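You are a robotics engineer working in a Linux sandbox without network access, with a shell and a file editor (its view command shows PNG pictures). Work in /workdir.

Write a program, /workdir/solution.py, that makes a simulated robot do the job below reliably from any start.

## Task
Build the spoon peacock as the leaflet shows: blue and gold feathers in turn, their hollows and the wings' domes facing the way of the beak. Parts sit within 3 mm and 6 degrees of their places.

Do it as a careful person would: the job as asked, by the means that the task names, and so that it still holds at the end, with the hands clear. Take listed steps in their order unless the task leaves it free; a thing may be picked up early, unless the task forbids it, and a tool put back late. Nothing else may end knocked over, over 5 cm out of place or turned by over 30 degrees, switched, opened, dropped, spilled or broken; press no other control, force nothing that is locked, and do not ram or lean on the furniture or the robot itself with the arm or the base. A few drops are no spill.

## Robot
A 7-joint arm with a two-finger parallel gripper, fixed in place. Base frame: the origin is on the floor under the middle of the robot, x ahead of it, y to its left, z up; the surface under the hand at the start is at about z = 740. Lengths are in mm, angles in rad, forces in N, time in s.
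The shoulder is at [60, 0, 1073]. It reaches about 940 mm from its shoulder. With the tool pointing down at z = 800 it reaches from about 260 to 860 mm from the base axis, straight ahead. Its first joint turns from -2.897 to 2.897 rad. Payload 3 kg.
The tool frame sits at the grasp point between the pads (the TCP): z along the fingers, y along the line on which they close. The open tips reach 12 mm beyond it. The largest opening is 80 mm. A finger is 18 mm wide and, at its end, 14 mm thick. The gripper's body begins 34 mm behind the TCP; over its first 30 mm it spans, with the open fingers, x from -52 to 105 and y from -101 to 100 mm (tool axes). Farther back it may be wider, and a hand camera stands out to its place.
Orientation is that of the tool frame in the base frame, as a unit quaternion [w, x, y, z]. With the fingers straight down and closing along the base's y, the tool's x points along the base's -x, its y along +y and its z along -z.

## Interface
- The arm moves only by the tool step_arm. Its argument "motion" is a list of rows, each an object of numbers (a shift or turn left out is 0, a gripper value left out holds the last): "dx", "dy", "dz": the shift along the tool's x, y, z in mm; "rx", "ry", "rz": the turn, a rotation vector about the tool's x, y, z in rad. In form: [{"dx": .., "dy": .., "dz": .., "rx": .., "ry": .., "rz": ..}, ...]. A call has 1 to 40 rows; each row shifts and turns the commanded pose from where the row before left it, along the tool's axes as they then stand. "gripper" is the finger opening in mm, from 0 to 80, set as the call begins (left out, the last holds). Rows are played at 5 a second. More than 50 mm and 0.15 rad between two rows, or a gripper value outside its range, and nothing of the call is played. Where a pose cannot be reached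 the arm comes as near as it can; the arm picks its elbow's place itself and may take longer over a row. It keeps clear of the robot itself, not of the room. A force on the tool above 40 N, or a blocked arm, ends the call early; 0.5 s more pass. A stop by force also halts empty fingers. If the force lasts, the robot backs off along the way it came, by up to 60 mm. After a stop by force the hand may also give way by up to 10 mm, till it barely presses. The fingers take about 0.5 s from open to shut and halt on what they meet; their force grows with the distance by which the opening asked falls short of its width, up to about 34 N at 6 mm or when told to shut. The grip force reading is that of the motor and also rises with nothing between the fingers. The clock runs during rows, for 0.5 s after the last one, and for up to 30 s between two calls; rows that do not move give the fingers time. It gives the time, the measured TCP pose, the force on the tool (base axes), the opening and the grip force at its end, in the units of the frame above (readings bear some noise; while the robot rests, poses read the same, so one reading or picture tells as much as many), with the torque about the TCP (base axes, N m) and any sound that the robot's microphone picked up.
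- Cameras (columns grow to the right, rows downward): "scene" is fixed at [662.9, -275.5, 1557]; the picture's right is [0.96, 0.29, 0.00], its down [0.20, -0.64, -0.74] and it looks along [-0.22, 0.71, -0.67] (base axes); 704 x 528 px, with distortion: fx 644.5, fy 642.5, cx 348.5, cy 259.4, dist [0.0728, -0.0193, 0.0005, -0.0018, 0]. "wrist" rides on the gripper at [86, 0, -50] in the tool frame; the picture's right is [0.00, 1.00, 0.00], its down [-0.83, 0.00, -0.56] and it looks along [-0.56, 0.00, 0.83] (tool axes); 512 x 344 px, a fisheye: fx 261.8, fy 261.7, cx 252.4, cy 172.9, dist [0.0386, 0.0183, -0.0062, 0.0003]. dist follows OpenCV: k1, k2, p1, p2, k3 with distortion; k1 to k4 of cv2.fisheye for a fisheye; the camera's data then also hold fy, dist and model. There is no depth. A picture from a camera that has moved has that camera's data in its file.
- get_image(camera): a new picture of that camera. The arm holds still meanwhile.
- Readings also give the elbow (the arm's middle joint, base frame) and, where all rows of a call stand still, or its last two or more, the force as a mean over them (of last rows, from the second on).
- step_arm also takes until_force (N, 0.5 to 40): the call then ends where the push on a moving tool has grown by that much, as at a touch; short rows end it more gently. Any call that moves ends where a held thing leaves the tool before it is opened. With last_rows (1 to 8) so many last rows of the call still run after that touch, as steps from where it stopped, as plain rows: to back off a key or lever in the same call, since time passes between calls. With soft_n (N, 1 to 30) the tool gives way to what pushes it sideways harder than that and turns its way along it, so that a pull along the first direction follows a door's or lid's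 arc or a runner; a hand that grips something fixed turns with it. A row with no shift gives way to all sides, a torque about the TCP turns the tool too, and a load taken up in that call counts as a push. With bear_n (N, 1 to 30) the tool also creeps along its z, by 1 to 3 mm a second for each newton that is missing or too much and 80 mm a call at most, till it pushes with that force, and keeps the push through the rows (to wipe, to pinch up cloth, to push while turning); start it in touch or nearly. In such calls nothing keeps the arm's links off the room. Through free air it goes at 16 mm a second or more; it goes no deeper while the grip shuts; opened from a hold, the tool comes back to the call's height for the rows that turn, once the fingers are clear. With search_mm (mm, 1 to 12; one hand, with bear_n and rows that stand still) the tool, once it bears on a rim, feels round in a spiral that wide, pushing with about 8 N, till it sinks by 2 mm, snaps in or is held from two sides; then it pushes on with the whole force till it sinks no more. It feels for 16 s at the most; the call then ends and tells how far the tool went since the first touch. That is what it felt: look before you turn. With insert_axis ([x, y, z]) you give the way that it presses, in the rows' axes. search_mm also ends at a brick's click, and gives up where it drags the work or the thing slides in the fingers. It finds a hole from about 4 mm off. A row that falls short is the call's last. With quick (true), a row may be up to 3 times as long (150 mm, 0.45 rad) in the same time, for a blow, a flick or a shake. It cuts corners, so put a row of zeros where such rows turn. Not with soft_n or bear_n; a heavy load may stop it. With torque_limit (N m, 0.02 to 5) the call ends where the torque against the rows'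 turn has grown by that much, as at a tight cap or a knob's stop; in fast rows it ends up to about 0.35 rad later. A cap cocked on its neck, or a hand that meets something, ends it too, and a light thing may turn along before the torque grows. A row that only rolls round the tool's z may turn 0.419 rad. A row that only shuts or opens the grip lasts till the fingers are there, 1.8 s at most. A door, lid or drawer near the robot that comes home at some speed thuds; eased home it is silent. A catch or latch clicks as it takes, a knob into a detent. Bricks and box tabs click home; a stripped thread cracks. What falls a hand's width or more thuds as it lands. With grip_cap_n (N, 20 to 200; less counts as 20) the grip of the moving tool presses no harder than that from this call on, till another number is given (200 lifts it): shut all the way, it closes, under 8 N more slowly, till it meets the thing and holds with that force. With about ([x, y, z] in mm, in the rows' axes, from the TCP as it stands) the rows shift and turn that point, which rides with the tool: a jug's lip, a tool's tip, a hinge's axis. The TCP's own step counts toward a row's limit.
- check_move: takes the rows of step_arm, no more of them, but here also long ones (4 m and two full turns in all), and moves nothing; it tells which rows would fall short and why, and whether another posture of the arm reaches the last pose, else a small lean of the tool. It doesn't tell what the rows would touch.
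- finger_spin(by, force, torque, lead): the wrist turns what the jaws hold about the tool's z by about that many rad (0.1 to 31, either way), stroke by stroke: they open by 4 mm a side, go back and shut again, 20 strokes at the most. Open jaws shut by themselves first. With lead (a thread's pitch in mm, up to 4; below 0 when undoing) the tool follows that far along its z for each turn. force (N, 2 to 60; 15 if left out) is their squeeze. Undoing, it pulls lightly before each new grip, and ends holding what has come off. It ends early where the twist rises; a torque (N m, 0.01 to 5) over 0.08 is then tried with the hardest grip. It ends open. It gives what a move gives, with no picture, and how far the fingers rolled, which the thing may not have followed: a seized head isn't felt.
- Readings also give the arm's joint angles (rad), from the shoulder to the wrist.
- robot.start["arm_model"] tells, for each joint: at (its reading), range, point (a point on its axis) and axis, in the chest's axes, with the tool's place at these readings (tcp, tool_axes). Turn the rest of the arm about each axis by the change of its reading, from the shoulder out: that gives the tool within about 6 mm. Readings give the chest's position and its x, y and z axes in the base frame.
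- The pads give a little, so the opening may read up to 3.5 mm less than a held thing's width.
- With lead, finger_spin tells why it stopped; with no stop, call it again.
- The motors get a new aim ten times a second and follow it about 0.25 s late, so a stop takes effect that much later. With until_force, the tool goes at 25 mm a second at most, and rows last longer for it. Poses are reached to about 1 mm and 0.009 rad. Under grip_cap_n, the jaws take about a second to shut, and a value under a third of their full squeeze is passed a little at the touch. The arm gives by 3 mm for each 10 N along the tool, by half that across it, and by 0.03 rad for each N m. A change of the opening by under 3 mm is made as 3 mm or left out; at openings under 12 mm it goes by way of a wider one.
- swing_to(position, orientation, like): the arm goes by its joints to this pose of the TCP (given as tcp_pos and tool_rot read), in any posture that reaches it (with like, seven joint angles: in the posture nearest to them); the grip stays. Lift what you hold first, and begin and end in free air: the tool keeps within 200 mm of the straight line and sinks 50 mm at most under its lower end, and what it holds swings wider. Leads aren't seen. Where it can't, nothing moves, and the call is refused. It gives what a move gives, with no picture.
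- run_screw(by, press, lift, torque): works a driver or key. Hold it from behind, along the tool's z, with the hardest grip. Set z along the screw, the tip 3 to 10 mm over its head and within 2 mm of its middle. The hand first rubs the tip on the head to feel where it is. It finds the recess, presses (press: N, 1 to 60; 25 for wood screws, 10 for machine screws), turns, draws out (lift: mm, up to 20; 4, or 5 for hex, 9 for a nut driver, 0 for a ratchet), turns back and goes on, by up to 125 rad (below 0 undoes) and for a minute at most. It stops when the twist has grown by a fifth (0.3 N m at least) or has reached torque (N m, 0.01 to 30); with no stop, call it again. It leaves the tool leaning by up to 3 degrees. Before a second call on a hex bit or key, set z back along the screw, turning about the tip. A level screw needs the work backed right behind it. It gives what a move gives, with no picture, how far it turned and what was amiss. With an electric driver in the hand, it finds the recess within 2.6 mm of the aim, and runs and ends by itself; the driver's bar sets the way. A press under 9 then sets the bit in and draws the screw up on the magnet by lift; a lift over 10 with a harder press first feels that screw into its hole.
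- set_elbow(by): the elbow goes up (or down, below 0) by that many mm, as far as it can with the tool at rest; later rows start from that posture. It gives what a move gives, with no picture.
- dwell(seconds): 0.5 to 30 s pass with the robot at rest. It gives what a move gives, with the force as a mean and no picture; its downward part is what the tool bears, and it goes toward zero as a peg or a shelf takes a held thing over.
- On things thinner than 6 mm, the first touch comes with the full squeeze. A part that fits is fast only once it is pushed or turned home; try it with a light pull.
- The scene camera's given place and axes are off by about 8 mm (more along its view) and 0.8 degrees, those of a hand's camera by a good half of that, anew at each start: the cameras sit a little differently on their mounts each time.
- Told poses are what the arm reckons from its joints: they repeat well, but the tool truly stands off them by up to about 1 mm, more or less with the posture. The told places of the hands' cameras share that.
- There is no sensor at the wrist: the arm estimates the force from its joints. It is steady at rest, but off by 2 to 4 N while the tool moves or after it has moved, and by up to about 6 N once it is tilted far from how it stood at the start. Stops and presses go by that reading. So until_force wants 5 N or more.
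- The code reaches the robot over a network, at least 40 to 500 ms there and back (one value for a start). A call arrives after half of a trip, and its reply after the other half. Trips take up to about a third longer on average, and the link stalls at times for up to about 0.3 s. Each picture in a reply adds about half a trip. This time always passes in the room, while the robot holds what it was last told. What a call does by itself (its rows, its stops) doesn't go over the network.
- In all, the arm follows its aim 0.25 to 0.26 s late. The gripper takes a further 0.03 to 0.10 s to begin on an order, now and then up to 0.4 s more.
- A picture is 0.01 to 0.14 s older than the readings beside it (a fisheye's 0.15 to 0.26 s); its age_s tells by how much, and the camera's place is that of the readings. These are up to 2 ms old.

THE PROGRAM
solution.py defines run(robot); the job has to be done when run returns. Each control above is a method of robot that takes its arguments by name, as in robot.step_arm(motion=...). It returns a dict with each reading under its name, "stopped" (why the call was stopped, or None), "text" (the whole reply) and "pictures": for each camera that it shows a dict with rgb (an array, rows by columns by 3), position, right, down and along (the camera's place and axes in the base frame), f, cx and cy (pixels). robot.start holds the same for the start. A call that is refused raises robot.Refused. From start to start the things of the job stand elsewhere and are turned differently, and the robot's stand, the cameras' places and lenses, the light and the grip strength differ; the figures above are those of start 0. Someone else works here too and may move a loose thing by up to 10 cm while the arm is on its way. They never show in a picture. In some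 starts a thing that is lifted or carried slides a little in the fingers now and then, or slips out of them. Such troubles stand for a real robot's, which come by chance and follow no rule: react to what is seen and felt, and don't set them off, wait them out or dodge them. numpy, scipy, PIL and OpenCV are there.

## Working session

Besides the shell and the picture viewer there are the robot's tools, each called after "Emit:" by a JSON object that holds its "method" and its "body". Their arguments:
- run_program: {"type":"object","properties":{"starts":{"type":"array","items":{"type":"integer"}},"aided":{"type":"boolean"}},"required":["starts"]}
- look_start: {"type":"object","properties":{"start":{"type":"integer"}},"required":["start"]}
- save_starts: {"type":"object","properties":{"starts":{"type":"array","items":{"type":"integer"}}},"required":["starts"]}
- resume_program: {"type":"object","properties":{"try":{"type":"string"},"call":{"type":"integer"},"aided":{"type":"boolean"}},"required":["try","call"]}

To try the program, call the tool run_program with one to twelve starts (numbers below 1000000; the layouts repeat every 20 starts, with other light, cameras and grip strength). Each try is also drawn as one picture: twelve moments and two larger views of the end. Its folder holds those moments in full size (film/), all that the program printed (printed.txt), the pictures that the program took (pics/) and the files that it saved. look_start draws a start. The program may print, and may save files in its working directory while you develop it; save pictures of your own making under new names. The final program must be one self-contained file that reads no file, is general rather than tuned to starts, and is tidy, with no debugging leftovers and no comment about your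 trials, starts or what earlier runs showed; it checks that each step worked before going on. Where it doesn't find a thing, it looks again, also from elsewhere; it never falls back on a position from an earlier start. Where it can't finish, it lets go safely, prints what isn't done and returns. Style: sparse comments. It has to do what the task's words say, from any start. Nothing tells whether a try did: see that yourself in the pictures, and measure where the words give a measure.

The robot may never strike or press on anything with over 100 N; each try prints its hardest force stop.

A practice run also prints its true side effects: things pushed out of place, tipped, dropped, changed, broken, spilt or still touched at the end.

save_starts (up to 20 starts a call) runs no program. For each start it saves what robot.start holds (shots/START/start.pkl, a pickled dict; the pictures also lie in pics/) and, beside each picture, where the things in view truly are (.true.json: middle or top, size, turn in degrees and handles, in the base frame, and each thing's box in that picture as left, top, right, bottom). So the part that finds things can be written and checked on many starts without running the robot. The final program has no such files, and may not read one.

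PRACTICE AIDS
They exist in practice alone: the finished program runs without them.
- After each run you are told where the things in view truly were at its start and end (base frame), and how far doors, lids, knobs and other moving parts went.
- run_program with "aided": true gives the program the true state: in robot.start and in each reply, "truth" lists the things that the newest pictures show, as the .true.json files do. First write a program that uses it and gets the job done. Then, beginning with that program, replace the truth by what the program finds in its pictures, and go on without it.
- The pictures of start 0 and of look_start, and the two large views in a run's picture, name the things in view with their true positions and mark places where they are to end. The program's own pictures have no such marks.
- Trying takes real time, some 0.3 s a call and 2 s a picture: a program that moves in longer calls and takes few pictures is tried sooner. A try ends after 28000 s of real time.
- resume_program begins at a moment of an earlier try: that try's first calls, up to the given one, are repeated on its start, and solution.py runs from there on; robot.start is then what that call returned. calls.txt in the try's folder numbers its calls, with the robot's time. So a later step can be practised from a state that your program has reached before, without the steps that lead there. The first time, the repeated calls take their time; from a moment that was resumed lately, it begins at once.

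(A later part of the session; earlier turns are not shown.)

```bash
cd /workdir && cp solution.py solution_037.py.bak && cp -r src src_037; ls runs/037_start409 runs/037_start409/film; ls runs/037_start409/pics | wc -l; ls runs/037_start409/pics | tail -30; tail -60 runs/037_start409/calls.txt | cut -c1-200
```

```text
runs/037_start409:
calls.txt
film
film.png
pics
printed.txt
solution.py

runs/037_start409/film:
00_0s.png
01_47s.png
02_120s.png
03_197s.png
04_277s.png
05_389s.png
06_536s.png
07_748s.png
08_975s.png
09_1205s.png
10_1419s.png
11_1589s.png
606
786_wrist.json
786_wrist.png
788_wrist.json
788_wrist.png
790_wrist.json
790_wrist.png
792_wrist.json
792_wrist.png
794_wrist.json
794_wrist.png
796_wrist.json
796_wrist.png
799_wrist.json
799_wrist.png
801_wrist.json
801_wrist.png
803_wrist.json
803_wrist.png
805_wrist.json
805_wrist.png
807_wrist.json
807_wrist.png
809_wrist.json
809_wrist.png
812_wrist.json
812_wrist.png
814_wrist.json
814_wrist.png
816_wrist.json
816_wrist.png
700 1430.2 s step_arm
701 1430.3 s get_image
702 1433.0 s step_arm
703 1433.1 s get_image
704 1437.0 s step_arm
705 1437.1 s get_image
706 1440.2 s step_arm
707 1440.3 s get_image
708 1448.5 s step_arm
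709 1448.6 s get_image
710 1451.6 s step_arm
711 1451.7 s get_image
712 1457.0 s step_arm
713 1457.2 s get_image
714 1464.1 s step_arm
715 1464.2 s get_image
716 1467.5 s step_arm
717 1467.7 s get_image
718 1472.6 s step_arm
719 1472.8 s get_image
720 1487.6 s step_arm
721 1487.7 s get_image
722 1490.3 s step_arm
723 1490.4 s get_image
724 1494.3 s step_arm
725 1494.4 s get_image
726 1502.4 s step_arm
727 1502.5 s get_image
728 1504.6 s step_arm
729 1504.7 s get_image
730 1508.4 s step_arm
731 1508.5 s get_image
732 1516.9 s step_arm
733 1517.0 s get_image
734 1521.0 s step_arm
735 1521.1 s get_image
736 1524.0 s step_arm
737 1524.2 s get_image
738 1528.9 s step_arm
739 1529.2 s get_image
740 1542.1 s step_arm
741 1545.7 s step_arm
742 1545.8 s get_image
743 1548.5 s step_arm
744 1548.6 s get_image
745 1553.0 s step_arm
746 1553.1 s get_image
747 1559.8 s step_arm
748 1559.9 s get_image
749 1563.2 s step_arm
750 1563.3 s get_image
751 1567.9 s step_arm
752 1568.0 s get_image
753 1575.5 s step_arm
754 1575.6 s get_image
755 1577.5 s step_arm
756 1577.6 s get_image
757 1580.3 s step_arm
758 1580.4 s get_image
759 1588.7 s step_arm
```

View /workdir/runs/037_start409/film.png

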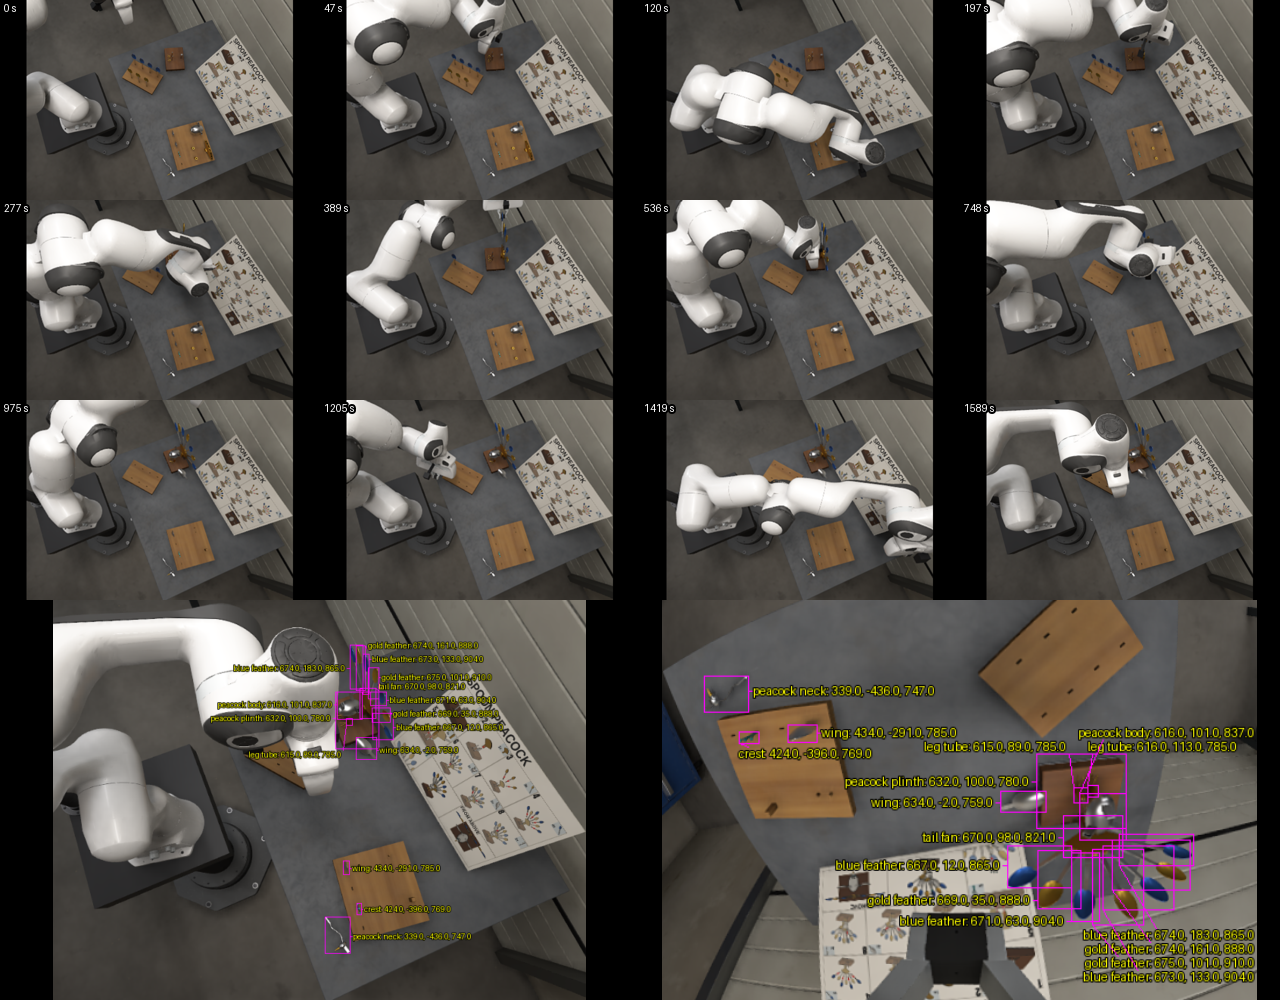

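```bash
cd /workdir && wc -l src/* && cat src/d_eye.py
```

```text
   111 src/a_geometry.py
   167 src/b_shapes.py
   344 src/c_arm.py
   209 src/d_eye.py
   146 src/e_survey.py
   163 src/f_parts.py
   298 src/g_job.py
   296 src/h_plan.py
   365 src/i_handle.py
  2099 total


# ---------------------------------------------------------------- eye

DIRECTIONS = 8


def edge_kernels():
    v, u = np.mgrid[-4:5, -4:5]
    for angle in np.arange(DIRECTIONS) * np.pi / DIRECTIONS:
        across, along = u * np.cos(angle) + v * np.sin(angle), v * np.cos(angle) - u * np.sin(angle)
        kernel = across * np.exp(-across ** 2 / 1.3 - along ** 2 / 6)
        yield (kernel / (kernel * across).sum()).astype(np.float32)


def sample(image, pixels, method=cv2.INTER_LINEAR):
    grid = pixels.reshape(len(pixels), -1, 2).astype(np.float32)
    return cv2.remap(image, grid, None, method).reshape(pixels.shape[:-1] + image.shape[2:])


class Picture:
    """A picture of the wrist camera, with the tool's pose and opening at the time."""

    def __init__(self, data, tool, opening):
        self.lens, self.tool, self.opening = data, tool, opening
        self.rgb = data["rgb"].astype(np.float32)
        self.size = np.array(self.rgb.shape[1::-1])
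        smooth = cv2.GaussianBlur(self.rgb, (0, 0), 0.6)
        self.gradient = cv2.Sobel(smooth, -1, 1, 0) / 8, cv2.Sobel(smooth, -1, 0, 1) / 8
        power = np.array([cv2.transform(cv2.filter2D(self.rgb, -1, k) ** 2, np.ones((1, 3))) for k in edge_kernels()])
        self.noise = np.sqrt(np.quantile(power[:, ::4, ::4], 0.35))
        crosswise = np.roll(power, DIRECTIONS // 2, 0)
        peak = np.array([cv2.dilate(layer, np.ones((3, 3))) for layer in power])
        self.edgeness = power / (peak + crosswise + (3 * self.noise + 1) ** 2)

    def project(self, points):
        """Pixels of points in the camera's frame."""
        lens, radius = self.lens, np.hypot(points[..., 0], points[..., 1]) + 1e-9
        theta = np.minimum(np.arctan2(radius, points[..., 2]), 1.5)
        scale = theta * np.polyval(np.r_[lens["dist"][::-1], 1], theta ** 2) / radius
        return points[..., :2] * scale[..., None] * (lens["f"], lens["fy"]) + (lens["cx"], lens["cy"])

    def inside(self, pixels):
        return ((pixels > 5) & (pixels < self.size - 6)).all(-1)

    def snap(self, pixels, normals, reach):
        """Offset along each normal to the nearest strong edge, and how far to trust it."""
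        offsets = np.arange(-reach - 0.5, reach + 0.6, 0.5)
        tangents = normals[:, ::-1] * (1, -1)
        grid = (pixels[:, None, None] + offsets[:, None, None] * normals[:, None, None]
                + np.array([-1.2, 0, 1.2])[:, None] * tangents[:, None, None])
        slope = sum(sample(g, grid, cv2.INTER_CUBIC).mean(2) * n[:, None, None] for g, n in zip(self.gradient, normals.T))
        slope = np.linalg.norm(slope, axis=2)
        a, b, c = slope[:, :-2], slope[:, 1:-1], slope[:, 2:]
        merit = ((b >= a) & (b > c)) * np.sqrt(b) * np.exp(-(offsets[1:-1] / reach) ** 2)
        best = np.arange(len(pixels)), merit.argmax(1)
        a, b, c = a[best], b[best], c[best]
        offset = offsets[1:-1][best[1]] + np.clip(0.25 * (a - c) / np.minimum(a - 2 * b + c, -1e-6), -0.5, 0.5)
        return offset, (merit[best] > 0) * b ** 4 / (b ** 4 + (3 * self.noise + 1) ** 4)


class Sighting:
    """The edge points of a thing that should show in a picture."""

    def __init__(self, eye, picture, thing, spacing=2.0):
        self.picture, self.thing = picture, thing
        pose, shape = eye.seen_pose(picture, thing), thing.shape
        shown = shape.outline(inv(pose)[:3, 3])
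        points = apply(pose, shape.points[shown])
        pixels = picture.project(points)
        along = picture.project(points + 0.1 * shape.tangents[shown] @ pose[:3, :3].T) - pixels
        length = 10 * np.linalg.norm(along, axis=1) * shape.lengths[shown] * picture.inside(pixels)
        count = np.diff(np.cumsum(length) // spacing, prepend=0)
        keep = np.flatnonzero(count)
        keep = keep[~eye.hidden(picture, points[keep], thing)]
        self.local, self.weights = shape.points[shown[keep]], np.minimum(count[keep], 3)
        self.normals = unit(along[keep, ::-1] * (1, -1))
        bulge = points[keep] + 0.1 * (shape.left + shape.right)[shown[keep]] @ pose[:3, :3].T
        self.outward = np.sign(((picture.project(bulge) - pixels[keep]) * self.normals).sum(1))
        self.direction = (np.arctan2(*self.normals.T[::-1]) / np.pi * DIRECTIONS).round().astype(int) % DIRECTIONS
        self.move(pose)

    def move(self, pose):
        self.points = apply(pose, self.local)
        self.pixels = self.picture.project(self.points)

    def jacobian(self, pivot):
        """Pixel motion for each unit of a twist in the pivot frame."""
        axes = pivot[:3, :3].T
        swing = np.radians(1) * np.cross(axes, (self.points - pivot[:3, 3])[:, None])
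        motion = np.concatenate([np.broadcast_to(axes, swing.shape), swing], 1)
        return (self.picture.project(self.points[:, None] + 0.01 * motion) - self.pixels[:, None]) / 0.01

    def support(self, pixels):
        u, v = np.moveaxis(np.clip(pixels + 0.5, 0, self.picture.size - 1).astype(int), -1, 0)
        return self.picture.edgeness[self.direction, v, u] @ self.weights


class Eye:
    """Fits the poses of things to the edges in pictures."""

    def __init__(self, robot, arm, room):
        self.robot, self.arm, self.room = robot, arm, room
        data = robot.start["pictures"]["wrist"]
        axes = Rotation.from_matrix(np.c_[data["right"], data["down"], data["along"]]).as_matrix()
        self.mount = inv(arm.pose) @ frame(axes, data["position"])
        self.doubt = 1.0
        self.finger = Shape([box(12, y, z) for y, z in
                             (((0.5, 18), (-9, 15)), ((3, 24), (-17, -8)), ((8, 31), (-36, -15)))], 3, 50)

    def look(self):
        return Picture(self.robot.get_image(camera="wrist")["pictures"]["wrist"], self.arm.pose, self.arm.opening)

    def seen_pose(self, picture, thing):
        """Pose of a thing in the frame of the camera when it took the picture."""
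        return inv((self.arm.pose if thing.rides(self.arm) else picture.tool) @ self.mount) @ thing.pose

    def screens(self, picture, things):
        fingers = [(self.finger, inv(self.mount) @ rz(a) @ shift(y=picture.opening / 2)) for a in (0, 180)]
        return fingers + [(t.shape, self.seen_pose(picture, t)) for t in things]

    def hidden(self, picture, points, but=None):
        hidden = np.zeros(len(points), bool)
        for shape, pose in self.screens(picture, [t for t in self.room.things if t is not but]):
            hidden |= shape.hides(apply(inv(pose), points), inv(pose)[:3, 3])
        return hidden

    def cover(self, picture, things):
        """Mask of the pixels that the things and the fingers take up."""
        mask = np.zeros(picture.rgb.shape[:2], np.uint8)
        for shape, pose in self.screens(picture, things):
            points = apply(pose, shape.points)
            for index in range(len(shape.faces)):
                ahead = points[(shape.owner == index) & (points[:, 2] > 0)]
                if len(ahead):
                    cv2.fillConvexPoly(mask, cv2.convexHull(picture.project(ahead).round().astype(np.int32)), 1)
        return cv2.dilate(mask, np.ones((5, 5)))

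    def score(self, pictures, things):
        """The share of the expected edges that the pictures show."""
        sightings = [Sighting(self, p, t) for p in pictures for t in things]
        return sum(s.support(s.pixels) for s in sightings) / (sum(s.weights.sum() for s in sightings) + 10)

    def tint(self, pictures, point, channels):
        """How strongly the pictures show a colour at the point."""
        around = np.mgrid[-1:2, -1:2].reshape(2, -1).T
        tints = [np.log(sample(p.rgb, p.project(apply(inv(p.tool @ self.mount), point)) + around) + 8) @ channels
                 for p in pictures]
        return np.quantile(tints, 0.7)

    def search(self, pictures, thing, slack, pivot=EYE):
        """Tries many poses within the slack (a twist's spread about the pivot) and takes the best."""
        sightings = [Sighting(self, p, thing, 3.0) for p in pictures]
        total = sum(s.weights.sum() for s in sightings) + 10
        jacobians = [s.jacobian(self.seen_pose(s.picture, thing) @ pivot) * np.array(slack)[:, None] for s in sightings]
        random, elite = np.random.default_rng(0), np.zeros((1, 6))
        for count, spread in ((2500, 1.0), (1200, 0.4), (800, 0.2), (500, 0.1), (400, 0.04)):
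            tries = elite[random.integers(len(elite), size=count)] + spread * random.normal(size=(count, 6))
            tries = np.vstack([elite, tries * np.sign(slack)])
            merit = sum(s.support(s.pixels + np.tensordot(tries, j, (1, 1))) for s, j in zip(sightings, jacobians))
            elite = tries[np.argsort(0.006 * (tries ** 2).sum(1) - merit / total)[:count // 60]]
        thing.local = thing.local @ pivot @ twist(elite[0] * slack) @ inv(pivot)

    def fit(self, pictures, slacks, search=True, mount_slack=0.0, reach=2.5):
        """Fits things, each within its (slack, pivot); with mount_slack also the camera's mount.

        Blur makes outlines swell or shrink. For a held thing that is fitted too, lest it be taken for distance.
        """
        things = list(slacks)
        before = [t.local @ slacks[t][1] for t in things] + [self.mount] + [p.tool @ self.mount for p in pictures]
        if search:
            for thing in things:
                self.search(pictures, thing, *slacks[thing])
        spread = np.concatenate([slacks[t][0] for t in things] + [np.repeat([4, 0.5], 3) * mount_slack]
                                + [np.repeat([0.15, 0.06], 3)] * len(pictures) + [[0.6]])
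        stiffness = 1 / np.maximum(spread, 1e-4) ** 2
        wobble = np.zeros((len(pictures), 6))
        for reach in np.geomspace(reach, 1.5, 4 if reach < 3 else 7):
            now = [t.local @ slacks[t][1] for t in things] + [self.mount]
            drift = np.concatenate([untwist(inv(a) @ b) for a, b in zip(before, now)] + list(wobble) + [[0]])
            rows, offsets, trusts = [np.zeros((0, len(spread)))], [[]], [[]]
            for (k, picture), thing in itertools.product(enumerate(pictures), things):
                s = Sighting(self, picture, thing)
                if not len(s.pixels):
                    continue
                fixed = not thing.rides(self.arm)
                s.move(twist(-wobble[k] * fixed) @ self.seen_pose(picture, thing))
                columns = np.zeros((len(s.pixels), len(before), 6, 2))
                for i, other in enumerate(things):
                    if thing.rides(other):
                        columns[:, i] = s.jacobian(self.seen_pose(picture, other) @ slacks[other][1])
                columns[:, len(things)] = -s.jacobian(EYE)
                columns[:, len(things) + 1 + k] = columns[:, len(things)] * fixed
                offset, trust = picture.snap(s.pixels, s.normals, reach)
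                columns = (columns * s.normals[:, None, None]).sum(3).reshape(len(offset), -1)
                rows.append(np.c_[columns, s.outward * (not fixed)])
                offsets.append(offset)
                trusts.append(trust * s.weights)
            rows, offsets, trusts = map(np.concatenate, (rows, offsets, trusts))
            step = np.zeros(len(spread))
            for _ in range(4):
                weighted = rows.T * trusts / (1 + ((offsets - rows @ step) / (0.5 * reach)) ** 2) ** 2
                step = np.linalg.solve(weighted @ rows + np.diag(stiffness), weighted @ offsets - stiffness * drift)
            step = step[:-1].reshape(-1, 6)
            for thing, x in zip(things, step):
                thing.local = thing.local @ slacks[thing][1] @ twist(x) @ inv(slacks[thing][1])
            self.mount = self.mount @ twist(step[len(things)])
            wobble += step[len(things) + 1:]
        return [self.score(pictures, [t]) for t in things]
```

```bash
cd /workdir && cat src/e_survey.py
```

```text
# ---------------------------------------------------------------- finding things on the table

def level(reach, angle, sag=0.0):
    """Slack of a thing that stands on the table."""
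    return (reach, reach, sag, sag / 5, sag / 5, angle), EYE


class Finder:
    """Lays pictures onto a level plane and matches templates there."""

    def __init__(self, eye, centre):
        self.eye, self.centre = eye, np.array(centre[:2])

    def plane(self, pictures, height, cell, feature):
        """A feature of the log colours over the plane, as the mean of the pictures that show each place."""
        steps = np.arange(-720, 721, cell)
        x, y = np.meshgrid(self.centre[0] + steps, self.centre[1] + steps)
        grid = np.dstack([x, y, np.full(x.shape, self.eye.room.table + height)])
        middle = np.linalg.norm(grid[..., :2] - self.centre, axis=2) < 300
        total, weight = np.zeros(x.shape), np.zeros(x.shape)
        for picture in pictures:
            points = apply(inv(picture.tool @ self.eye.mount), grid)
            pixels = picture.project(points)
            colours = np.log(sample(cv2.GaussianBlur(picture.rgb, (0, 0), cell / 4), pixels) + 8)
            free = sample(self.eye.cover(picture, self.eye.room.things), pixels, cv2.INTER_NEAREST) == 0
            free &= picture.inside(pixels)
            if (free & middle).any():
                share = free / (points ** 2).sum(2) ** 2
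                total += share * feature(colours, colours[free & middle])
                weight += share
        return grid, (total / np.maximum(weight, 1e-20)).astype(np.float32)

    @staticmethod
    def match(grid, feature, templates, count, allowed=True):
        """The best places for the templates: merit, place and which template."""
        best, which = np.full(feature.shape, -np.inf), np.zeros(feature.shape, int)
        for index, template in enumerate(templates):
            answer = cv2.filter2D(feature, -1, template.astype(np.float32))
            which[answer > best], best = index, np.maximum(best, answer)
        best = np.where(allowed, best, -np.inf)
        for _ in range(count):
            at = np.unravel_index(best.argmax(), best.shape)
            yield best[at], grid[at], which[at]
            best[np.linalg.norm(grid - grid[at], axis=2) < 50] = -np.inf

    def boards(self, pictures, thing, centre, reach):
        """Likely poses of a wooden board within reach of the centre, by its warm colour."""
        def warmth(colours, usual):
            return np.clip((colours @ (1, 0, -1) - np.quantile(usual @ (1, 0, -1), 0.3)) / 0.3 - 0.6, 0, 1)

        width, depth, height = thing.shape.corners[:8].max(0)
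        x, y = np.abs(np.meshgrid(*[np.arange(-190, 191, 5)] * 2))
        inside = (x < width) & (y < depth)
        ring = (x < width + 30) & (y < depth + 30) & ~inside
        template, middle = inside / inside.sum() - 0.6 * ring / ring.sum(), (len(inside) - 1) / 2
        turned = (cv2.warpAffine(template, cv2.getRotationMatrix2D((middle, middle), -yaw, 1), template.shape)
                  for yaw in range(0, 180, 3))
        grid, feature = self.plane(pictures, height, 5, warmth)
        found = self.match(grid, feature, turned, 2, np.linalg.norm(grid[..., :2] - centre, axis=2) < reach)
        return [(merit, shift(*place[:2], self.eye.room.table) @ rz(3 * index + angle))
                for merit, place, index in found for angle in range(0, 360, 90 if width - depth < 10 else 180)]

    def sheet(self, pictures):
        """The likeliest pose of the leaflet: white on its face, and not white beside it."""
        x, y = np.reshape(np.meshgrid((-245, -195, -100, 0, 100, 195, 245), (-25, 12, 70, 150, 280)), (2, -1))
        probes = np.c_[x, np.where(y > 0, y / 2, y), np.maximum(y, 0) * 0.866]
        signs = np.where((abs(x) < 210) & (y > 0), 1, -1)
        maps = []
        for picture in pictures:
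            light = cv2.morphologyEx(cv2.blur(picture.rgb.min(2), (3, 3)), cv2.MORPH_CLOSE, np.ones((9, 9)))
            white = np.clip(4 * np.log((light + 1) / (1.6 * np.quantile(light, 0.4) + 1)), -1, 1).astype(np.float32)
            maps.append(cv2.GaussianBlur(white * (self.eye.cover(picture, self.eye.room.things) == 0), (0, 0), 2))
        random, elite = np.random.default_rng(0), np.array([[*1.3 * self.centre, bearing(self.centre) - 90]])
        for count, spread in ((12000, 200), (3000, 50), (1500, 20), (1000, 8), (1000, 3)):
            tries = elite[random.integers(len(elite), size=count)] + spread * random.normal(size=(count, 3)) / (1, 1, 8)
            turns = Rotation.from_euler("z", tries[:, 2:], degrees=True).as_matrix()
            points = probes @ turns.transpose(0, 2, 1) + (tries * (1, 1, 0) + (0, 0, self.eye.room.table))[:, None]
            merit = sum(sample(white, p.project(apply(inv(p.tool @ self.eye.mount), points))) @ signs
                        for p, white in zip(pictures, maps))
            elite = tries[np.argsort(-merit)[:count // 100]]
        return [(1, shift(x, y, self.eye.room.table) @ rz(yaw)) for x, y, yaw in elite[:3]]

    @staticmethod
    def odd(colours, window):
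        return colours - cv2.medianBlur((colours * 45).astype(np.uint8), window) / 45

    def specks(self, pictures):
        """Places of small golden spots on the table."""
        def gold(colours, _):
            return np.clip(self.odd(colours, 17) @ (0.7, 0.3, -1), 0, 0.5)

        radius = np.hypot(*np.mgrid[-12:13, -12:13])
        template = (radius < 2.5) / (radius < 2.5).sum() - 3 * (radius > 5) / (radius > 5).sum()
        found = list(self.match(*self.plane(pictures, 4, 2.5, gold), [template], 4))
        return [place for merit, place, _ in found if merit > 0.4 * found[0][0]]

    def oddness(self, picture, grid, cell, width):
        """For the table and each board: its height, and maps of where it shows and how odd it looks there."""
        points, window = apply(inv(picture.tool @ self.eye.mount), grid), 2 * int(width / cell) + 1
        pixels = picture.project(points)
        colours = np.log(sample(cv2.GaussianBlur(picture.rgb, (0, 0), cell / 4), pixels) + 8)
        shown = picture.inside(pixels)
        shown[shown] = ~self.eye.hidden(picture, apply(inv(picture.tool @ self.eye.mount), grid[shown] + (0, 0, 1.5)))
        for ground in np.unique(grid[..., 2]):
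            free = cv2.erode((shown & (grid[..., 2] == ground)).astype(np.float32), np.ones((5, 5)))
            blurred = [cv2.blur(layer, (window, window)) for layer in (colours * free[..., None], free + 1e-6)]
            odd = self.odd(np.where(free[..., None], colours, blurred[0] / blurred[1][..., None]), window)
            odd = np.hypot(odd.mean(2) / 0.35, (odd[..., 0] - odd[..., 2]) / 0.25).clip(0, 1) ** 2
            yield ground, (np.dstack([free, free * odd]) * 1e5 / (points ** 2).sum(2, keepdims=True)).astype(np.float32)

    def strays(self, pictures, thing, rests, spot, reach, cell):
        """Likely poses of a small thing that lies within reach of the spot, in one of its resting poses."""
        steps = np.arange(-reach - 90, reach + 90, cell)
        grid = np.dstack(np.meshgrid(spot[0] + steps, spot[1] + steps, [0.0]))
        grid[..., 2] = self.eye.room.ground(grid)
        width = 100 if thing.name in ("fan", "body") else 55
        maps = [((p.tool @ self.eye.mount)[:3, 3], *layer) for p in pictures for layer in self.oddness(p, grid, cell, width)]
        near = (np.abs(grid - spot)[..., :2].max(2) < reach) & (np.hypot(grid[..., 0], grid[..., 1]) > 230)
        found, likely = [], np.clip(1.2 - self.eye.room.outside(grid) / 350, 0.1, 1) if reach > 100 else 1
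        for rest in rests:
            poses, templates = zip(*(self.template(thing.shape, rz(yaw) @ rest, cell) for yaw in range(0, 360, 6)))
            for bed in np.unique(grid[near, 2]):
                plane = grid * (1, 1, 0) + (0, 0, bed + np.ptp(apply(rest, thing.shape.corners)[:, 2]) / 2)
                total = 0
                for eye, ground, layer in maps:
                    behind = eye + (plane - eye) * (eye[2] - ground) / (eye[2] - plane[0, 0, 2])
                    total += sample(layer, (behind - grid[0, 0])[..., :2] / cell)
                allowed = near & (cv2.dilate(np.uint8(grid[..., 2] == bed), np.ones((int(30 / cell),) * 2)) > 0)
                matches = self.match(plane, likely * total[..., 1] / (total[..., 0] + 0.01), templates, reach // 25, allowed)
                found += [(merit, shift(*place) @ poses[index]) for merit, place, index in matches]
        return sorted(found, key=lambda item: -item[0])

    @staticmethod
    def template(shape, pose, cell):
        """The pose about its middle, and how it looks from above: a core with a halo."""
        points, half = apply(pose, shape.points), int(85 / cell)
        middle = (points.min(0) + points.max(0)) / 2
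        mask = np.zeros((2 * half + 1,) * 2, np.uint8)
        for index in range(len(shape.faces)):
            corners = ((points - middle)[shape.owner == index, :2] / cell + half) * 8
            cv2.fillConvexPoly(mask, cv2.convexHull(corners.astype(np.int32)), 255, cv2.LINE_AA, 3)
        core = cv2.GaussianBlur(mask / 255, (0, 0), 0.7) ** 2
        halo = cv2.GaussianBlur(mask / 255, (0, 0), 9 / cell) * (cv2.dilate(mask, np.ones((5, 5))) == 0)
        return shift(*-middle) @ pose, core / core.sum() - halo / halo.sum()
```

```bash
cd /workdir && cat src/g_job.py
```

```text
# ---------------------------------------------------------------- the job

TABLE = 740.0


class Job:
    def __init__(self, robot):
        shapes = make_shapes()
        self.room = Room(TABLE)
        self.arm = Arm(robot, self.room)
        self.eye = Eye(robot, self.arm, self.room)
        self.block, self.rack, self.plinth, self.leaflet = (
            Thing(name, shapes[name]) for name in ("block", "rack", "plinth", "leaflet"))
        self.parts = make_parts(shapes, self.block, self.rack, self.plinth)
        self.body, self.neck = self.parts[-5], self.parts[-2]
        self.stale, self.surveys, self.losses, self.site = True, 0, 0, None
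        self.random = np.random.default_rng(0)
        camera = robot.start["pictures"]["scene"]
        ahead = camera["position"] + camera["along"] * (TABLE - camera["position"][2]) / camera["along"][2]
        self.finder = Finder(self.eye, 620 * unit(ahead[:2]))

    def group(self, thing):
        return [thing] + [p for p in self.parts if p is not thing and p.rides(thing)]

    def slack(self, thing, scale=1.0):
        if thing is self.leaflet:
            return np.multiply((8, 3, 1, 0.5, 0.2, 1.2), scale), EYE
        if thing.parent is self.arm:
            return np.multiply((0.6, 0.5, 0.6, 1.2, 0.6, 0.7), scale), inv(thing.local)
        if isinstance(thing, Part) and thing.place and thing.place.depth < 2:
            return np.multiply((1.5, 1.5, 0.1, 0.1, 0.1, 0.1), scale), thing.pivot
        if isinstance(thing, Part) and thing.place:
            return np.multiply((0.25, 0.25, 0.3) + (thing.play,) * 3, scale), thing.pivot
        if isinstance(thing, Part):
            pivot = shift(*apply(thing.pose, thing.shape.middle)) @ rz(bearing(thing.pose[:, 2]))
            return np.multiply((1.5, 1.5, 0.2, 1.5, 0.25, 1.5), scale), inv(thing.pose) @ pivot
        return level(2 * scale, scale, 0.3)

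    # ------------------------------------------------------------ looking

    def usable(self, poses, gap=25, spare=0.15):
        """Those of the poses that the arm reaches with room to spare."""
        arm = self.arm
        q, rooms = arm.chain.postures(np.array(poses))
        cloud, load = self.room.cloud(arm.carried()), arm.load()
        for pose, room, balls in zip(poses, rooms, arm.chain.balls(q)):
            off_base = np.hypot(*apply(pose, (114, 0, -80))[:2]) > 200
            if off_base and room > spare and self.room.clearance([pose], arm.opening, cloud, balls[None], load)[0] > gap:
                yield pose

    def view(self, point, distance, yaw, lean):
        """The tool's pose for a look at the point; at yaw 0 the camera is on the robot's side."""
        tool = hand((0, 0, 0), bearing(point) + 180 + yaw, lean)
        camera = tool @ self.eye.mount
        return shift(*(point - camera[:3, 3] - distance * camera[:3, 2])) @ tool

    def look_at(self, point, distance, angles):
        changes = sorted(itertools.product((0, 0.5), (0, 40, 80, 140), (0, 15, -15, 30, -28)),
                         key=lambda change: np.abs(change) @ (6, 1 / 45, 1 / 15))
        pictures = []
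        for yaw, lean in angles:
            poses = [self.view(point, distance + more, yaw - yaw * less, lean + back) for less, more, back in changes]
            with suppress(NoWay):
                self.arm.reach(itertools.islice(self.usable(poses), 0, 10, 3))
                pictures.append(self.eye.look())
        return pictures

    def sweep(self, rings):
        arm, pictures = self.arm, []
        arm.go(raised(arm.aim, max(0, TABLE + 400 - arm.aim[2, 3])))
        way = np.sign(bearing(self.finder.centre) - bearing(arm.aim[:2, 3])) or 1
        for reach, lean, angles in rings:
            for angle in angles:
                arm.travel(rz(bearing(self.finder.centre) + way * angle) @ hand((reach, 0, TABLE + 400), 180, lean))
                pictures.append(self.eye.look())
            way = -way
        return pictures

    def choose(self, pictures, thing, candidates, scale=3):
        """Takes the candidate pose whose edges show best."""
        results = []
        for merit, thing.pose in candidates:
            if merit > 0.7 * candidates[0][0]:
                self.eye.fit(pictures, {thing: self.slack(thing, scale)})
                results.append((merit + np.mean([self.eye.score(pictures, [t]) for t in self.group(thing)]), thing.pose))
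        thing.pose = max(results, key=lambda result: result[0])[1]

    def survey(self):
        """Finds the boards and the leaflet: anywhere at first, and later near where they were."""
        self.surveys += 1
        aside = (0, 8, -8)[self.surveys % 3 - 1]
        pictures = self.sweep(((520, -24, np.add((-45, -15, 15, 45), aside)), (700, -10, np.add((-32, 0, 32), aside))))
        boards = [self.block, self.rack, self.plinth]
        if self.eye.doubt:
            self.room.things.clear()
            for k, board in enumerate(boards):
                self.room.things += self.group(board)
                self.choose(pictures, board, self.finder.boards(pictures, board, self.finder.centre, 720))
                self.eye.fit(pictures, {b: self.slack(b, 3) for b in boards[:k + 1]}, False, 1.0, 5)
            self.room.things.append(self.leaflet)
            self.choose(pictures, self.leaflet, self.finder.sheet(pictures), 2)
            self.calibrate()
        else:
            for thing in boards + [self.leaflet]:
                self.recover(pictures, thing)
        self.room.stakes += [corner for b in boards for corner in apply(b.pose, b.shape.corners[:8])]
        self.room.stakes += list(apply(self.leaflet.pose, [(-210, 0, 0), (210, 0, 0)]))
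        return pictures

    def recover(self, pictures, thing):
        """Finds a board or the leaflet that may have been moved a little."""
        last, things = thing.pose, self.room.things
        self.room.things = [t for t in things if not t.rides(thing)]
        found = self.finder.sheet(pictures) if thing is self.leaflet else self.finder.boards(pictures, thing, last[:2, 3], 170)
        self.room.things = things
        aligned = -0.3 if thing is self.plinth else 0.5  # The plinth can swing round in the fingers.
        poses = [pose for _, pose in found
                 if np.linalg.norm((pose - last)[:2, 3]) < 170 and pose[:, 0] @ last[:, 0] > aligned]
        self.choose(pictures, thing, [(1, pose) for pose in [last] + poses])
        if self.eye.score(pictures, [thing]) < 0.25:
            thing.pose = last
            raise Moved(f"the {thing.name} was not found")

    def calibrate(self):
        """Finds how the camera sits on the hand, from close looks at the block and the plinth."""
        pictures, slacks = [], {}
        for board in (self.block, self.plinth):
            pictures += self.look_at(apply(board.pose, (0, 0, 45)), 215, ((-60, 0), (0, -30), (80, 0), (0, 10)))
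            slacks[board] = self.slack(board, 2)
        self.eye.fit(pictures, slacks, False, 1.0, 10)
        slacks.update({p: self.slack(p) for p in self.parts if p.parent is self.block})
        if min(self.eye.fit(pictures, slacks, False, 1.0)[:2]) < 0.5:
            raise Moved("the boards are not where they seemed to be")
        self.eye.doubt = 0.0

    def refit(self, pictures, thing, scale=1.0, slacks=()):
        """Fits a thing, and what bears it, where it was last seen."""
        stack = thing.stack()
        for part in stack[1:]:
            part.local = part.rest
        scores = self.eye.fit(pictures, {**{t: self.slack(t, scale) for t in stack}, **dict(slacks)})
        if max(scores[0] - 0.05, self.eye.score(pictures, stack)) < (0.25 if isinstance(stack[0], Part) else 0.35):
            raise self.lose(stack[0], "is not where it was")
        return scores[len(stack) - 1]

    def forget(self, thing):
        """Has a part, or else all the boards, looked for again."""
        if isinstance(thing, Part):
            self.room.things.remove(thing)
        else:
            self.stale = True

    def lose(self, thing, why):
        """Forgets where the thing is, and returns the trouble to raise."""
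        self.forget(thing)
        return (Trouble if isinstance(thing, Part) else Moved)(f"the {thing.name} {why}")

    def study(self, thing):
        """Measures a standing thing and what it stands on, from two sides. Returns how well it showed."""
        middle = apply(thing.pose, (thing.shape.corners.min(0) + thing.shape.corners.max(0)) / 2)
        pictures = self.look_at(middle, 185, ((-40, 0), (40, 10)))
        if thing.parent is None:
            return self.refit(pictures, thing, 1.5)
        places = [thing.place]
        if thing.fallen and thing.kind in ("feather", "wing"):
            edge_on = (bearing(thing.pose[:, 0]) - bearing(middle) + 90) % 180 - 90
            pictures += self.look_at(middle, 160, ((edge_on, 0), (edge_on - 180 * np.sign(edge_on), 0)))
            places.append(thing.place.turned(180))
        spread, pivot = self.slack(thing, 1.3)
        spread[2], results = min(2, thing.place.depth / 5), []
        for place, height in itertools.product(places, np.arange(0, thing.place.depth, 7)):
            thing.stand(place, shift(z=height))
            score = self.refit(pictures, thing, 1, {thing: (spread, pivot)})
            results.append((score - 0.06 * np.sign(height), place, thing.local))
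        score, thing.place, thing.rest = max(results, key=lambda result: result[0])
        thing.local = thing.rest
        return score

    def find_standing(self, part, reach):
        """Looks whether the part stands in a place that is within reach of where it was last seen."""
        last = part.pose
        for place in [part.seat] + self.perches(part):
            offset = part.offset(place)
            near = min(np.hypot(*offset[:2]), np.linalg.norm((last - place.pose)[:2, 3])) < reach
            if near and np.linalg.norm(offset[3:]) < 20 + reach:
                part.stand(place)
                self.room.things.append(part)
                if self.study(part) > 0.4:
                    return True
                self.room.things.remove(part)
                part.parent, part.local, part.place = None, last, None
        return False

    def find_lying(self, part, spot):
        """The best match for the part in close looks at a spot: its merit and pose.

        Where the blot that it makes does not tell how a bulky part lies, its edges are tried in every turn.
        """
        spot = np.r_[spot[:2], self.room.ground(spot[None])]
        pictures = self.look_at(spot, 200, ((0, -30), (65, -5), (-65, -5)))
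        last, rests = part.pose, RESTS[part.kind]
        found = self.finder.strays(pictures, part, rests, spot, 75, 1.5) if len(pictures) > 1 else []
        if not found or found[0][0] <= 0:
            return 0.0, last
        found = [(merit, pose) for merit, pose in found if merit > 0.5 * found[0][0]]
        blots = {round(lowest(part.shape, pose)): (merit, pose) for merit, pose in found[::-1]}
        guesses = found[:4 + 2 * len(rests)]
        guesses += [(merit, self.room.settled(part.shape, pose, 12 if part.kind == "body" else 36)) for merit, pose in guesses]
        guesses += [(found[0][0], last)] * int(np.linalg.norm(apply(last, part.shape.middle) - spot) < 50)
        results = self.match(pictures, part, guesses, (9, 9, 0, 0, 0, 3))
        for turns, slack in (([rz(yaw) @ rest for rest in rests for yaw in range(0, 360, 20)], (10, 10, 0, 0, 0, 8)),
                             (map(frame, Rotation.random(250, self.random).as_matrix()), (10, 10, 7, 10, 10, 10))):
            if part.kind in ("fan", "body") and max(merit for merit, _ in results) < SURE[part.kind]:
                guesses = [(merit, shift(*apply(pose, part.shape.middle)[:2] - apply(way, part.shape.middle)[:2],
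                                         bed - lowest(part.shape, way)) @ way)
                           for way in turns for bed, (merit, pose) in blots.items()]
                results += self.match(pictures, part, guesses, slack)
        return max(results, key=lambda result: result[0])

    def match(self, pictures, part, guesses, slack):
        """Refines the best of the guesses (merit and pose) at how a part lies."""
        for count in (24, 8):
            scores = []
            for k, (merit, part.pose) in enumerate(guesses):
                self.eye.search(pictures, part, slack, self.slack(part)[1])
                scores.append(self.eye.score(pictures, [part]) + merit / 2)
                guesses[k] = merit, part.pose
            guesses, slack = ranked(guesses, scores, count), np.maximum(slack, (0, 0, 3, 4, 1, 4)) * 0.7
        results = []
        for merit, part.pose in guesses:
            self.eye.fit(pictures, {part: self.slack(part, 3)})
            free, part.pose = part.pose, self.room.settled(part.shape, part.pose, 12)
            for propped in (0, 1, 3):
                part.pose = free if propped == 3 else part.pose
                spread, pivot = self.slack(part)
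                score = self.eye.fit(pictures, {part: (spread + propped * np.array((0, 0, 1, 1.2, 1.2, 0)), pivot)})[0]
                results.append((score + merit / 2 - 0.02 * propped - self.doubt(pictures, part), part.pose))
        return results

    def doubt(self, pictures, part):
        """What speaks against a lying pose: it floats, it sinks in, its colour is off or one picture alone shows it."""
        points, (spot, channels) = apply(part.pose, part.shape.corners), TINTS.get(part.name, (None, None))
        gap = (points[:, 2] - self.room.ground(points)).min()
        pale = spot is not None and self.eye.tint(pictures, apply(part.pose, spot), channels) < 0.45
        second = sorted(self.eye.score([picture], [part]) for picture in pictures)[-2]
        return 0.02 * max(gap - 1, 0) + 0.04 * max(-gap - 1, 0) + 0.3 * pale + max(0.25 - second, 0)

    def spots(self, part, pictures):
        """Spots that are worth a closer look: around where the part was last seen, or anywhere in the pictures."""
        def marked(pictures, centre, reach, count):
            for _, pose in self.finder.strays(pictures, part, RESTS[part.kind][:3], centre, reach, 2.5):
                spot = apply(pose, part.shape.middle)
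                if count and all(np.linalg.norm((spot - other)[:2]) > 50 for other in part.searched):
                    count -= 1
                    part.searched.append(spot)
                    yield spot

        last = apply(part.pose, part.shape.middle)
        if TABLE < last[2] < TABLE + 60:
            yield last
        if pictures:
            yield from self.finder.specks(pictures) if part is self.neck else []
            yield from marked(pictures, np.r_[self.finder.centre, 0], 600, 6)
        else:
            last[2] = TABLE
            yield from marked(self.look_at(last, 330, ((0, -30), (65, -10), (-65, -10))), last, 280, 5)

    def find(self, part, pictures):
        if self.find_standing(part, 25):
            return
        last, results, sure = part.pose, [(0.0, EYE)], SURE.get(part.kind, 0.8)
        for spot in self.spots(part, pictures):
            merit, part.pose = self.find_lying(part, spot)
            results.append((merit, part.pose))
            if 0.6 * sure < merit < sure:
                results.append(self.find_lying(part, apply(part.pose, part.shape.middle)))
            part.pose = last
            if max(merit, results[-1][0]) > sure:
                break
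        merit, pose = max(results, key=lambda result: result[0])
        if merit > sure - 0.08 - 0.03 * self.losses:
            part.pose, part.fallen = pose, True
            part.lie(self.room)
            self.room.things.append(part)
        elif not (pictures and self.find_standing(part, 160)):
            self.losses += 1
            raise Moved(f"the {part.name} was not found")

    def take_stock(self):
        """Finds whatever is not known to be where it was."""
        pictures = self.survey() if self.stale else []
        for part in self.parts:
            if part not in self.room.things:
                self.find(part, pictures)
                self.losses, part.searched = 0, []
        self.stale = False
```

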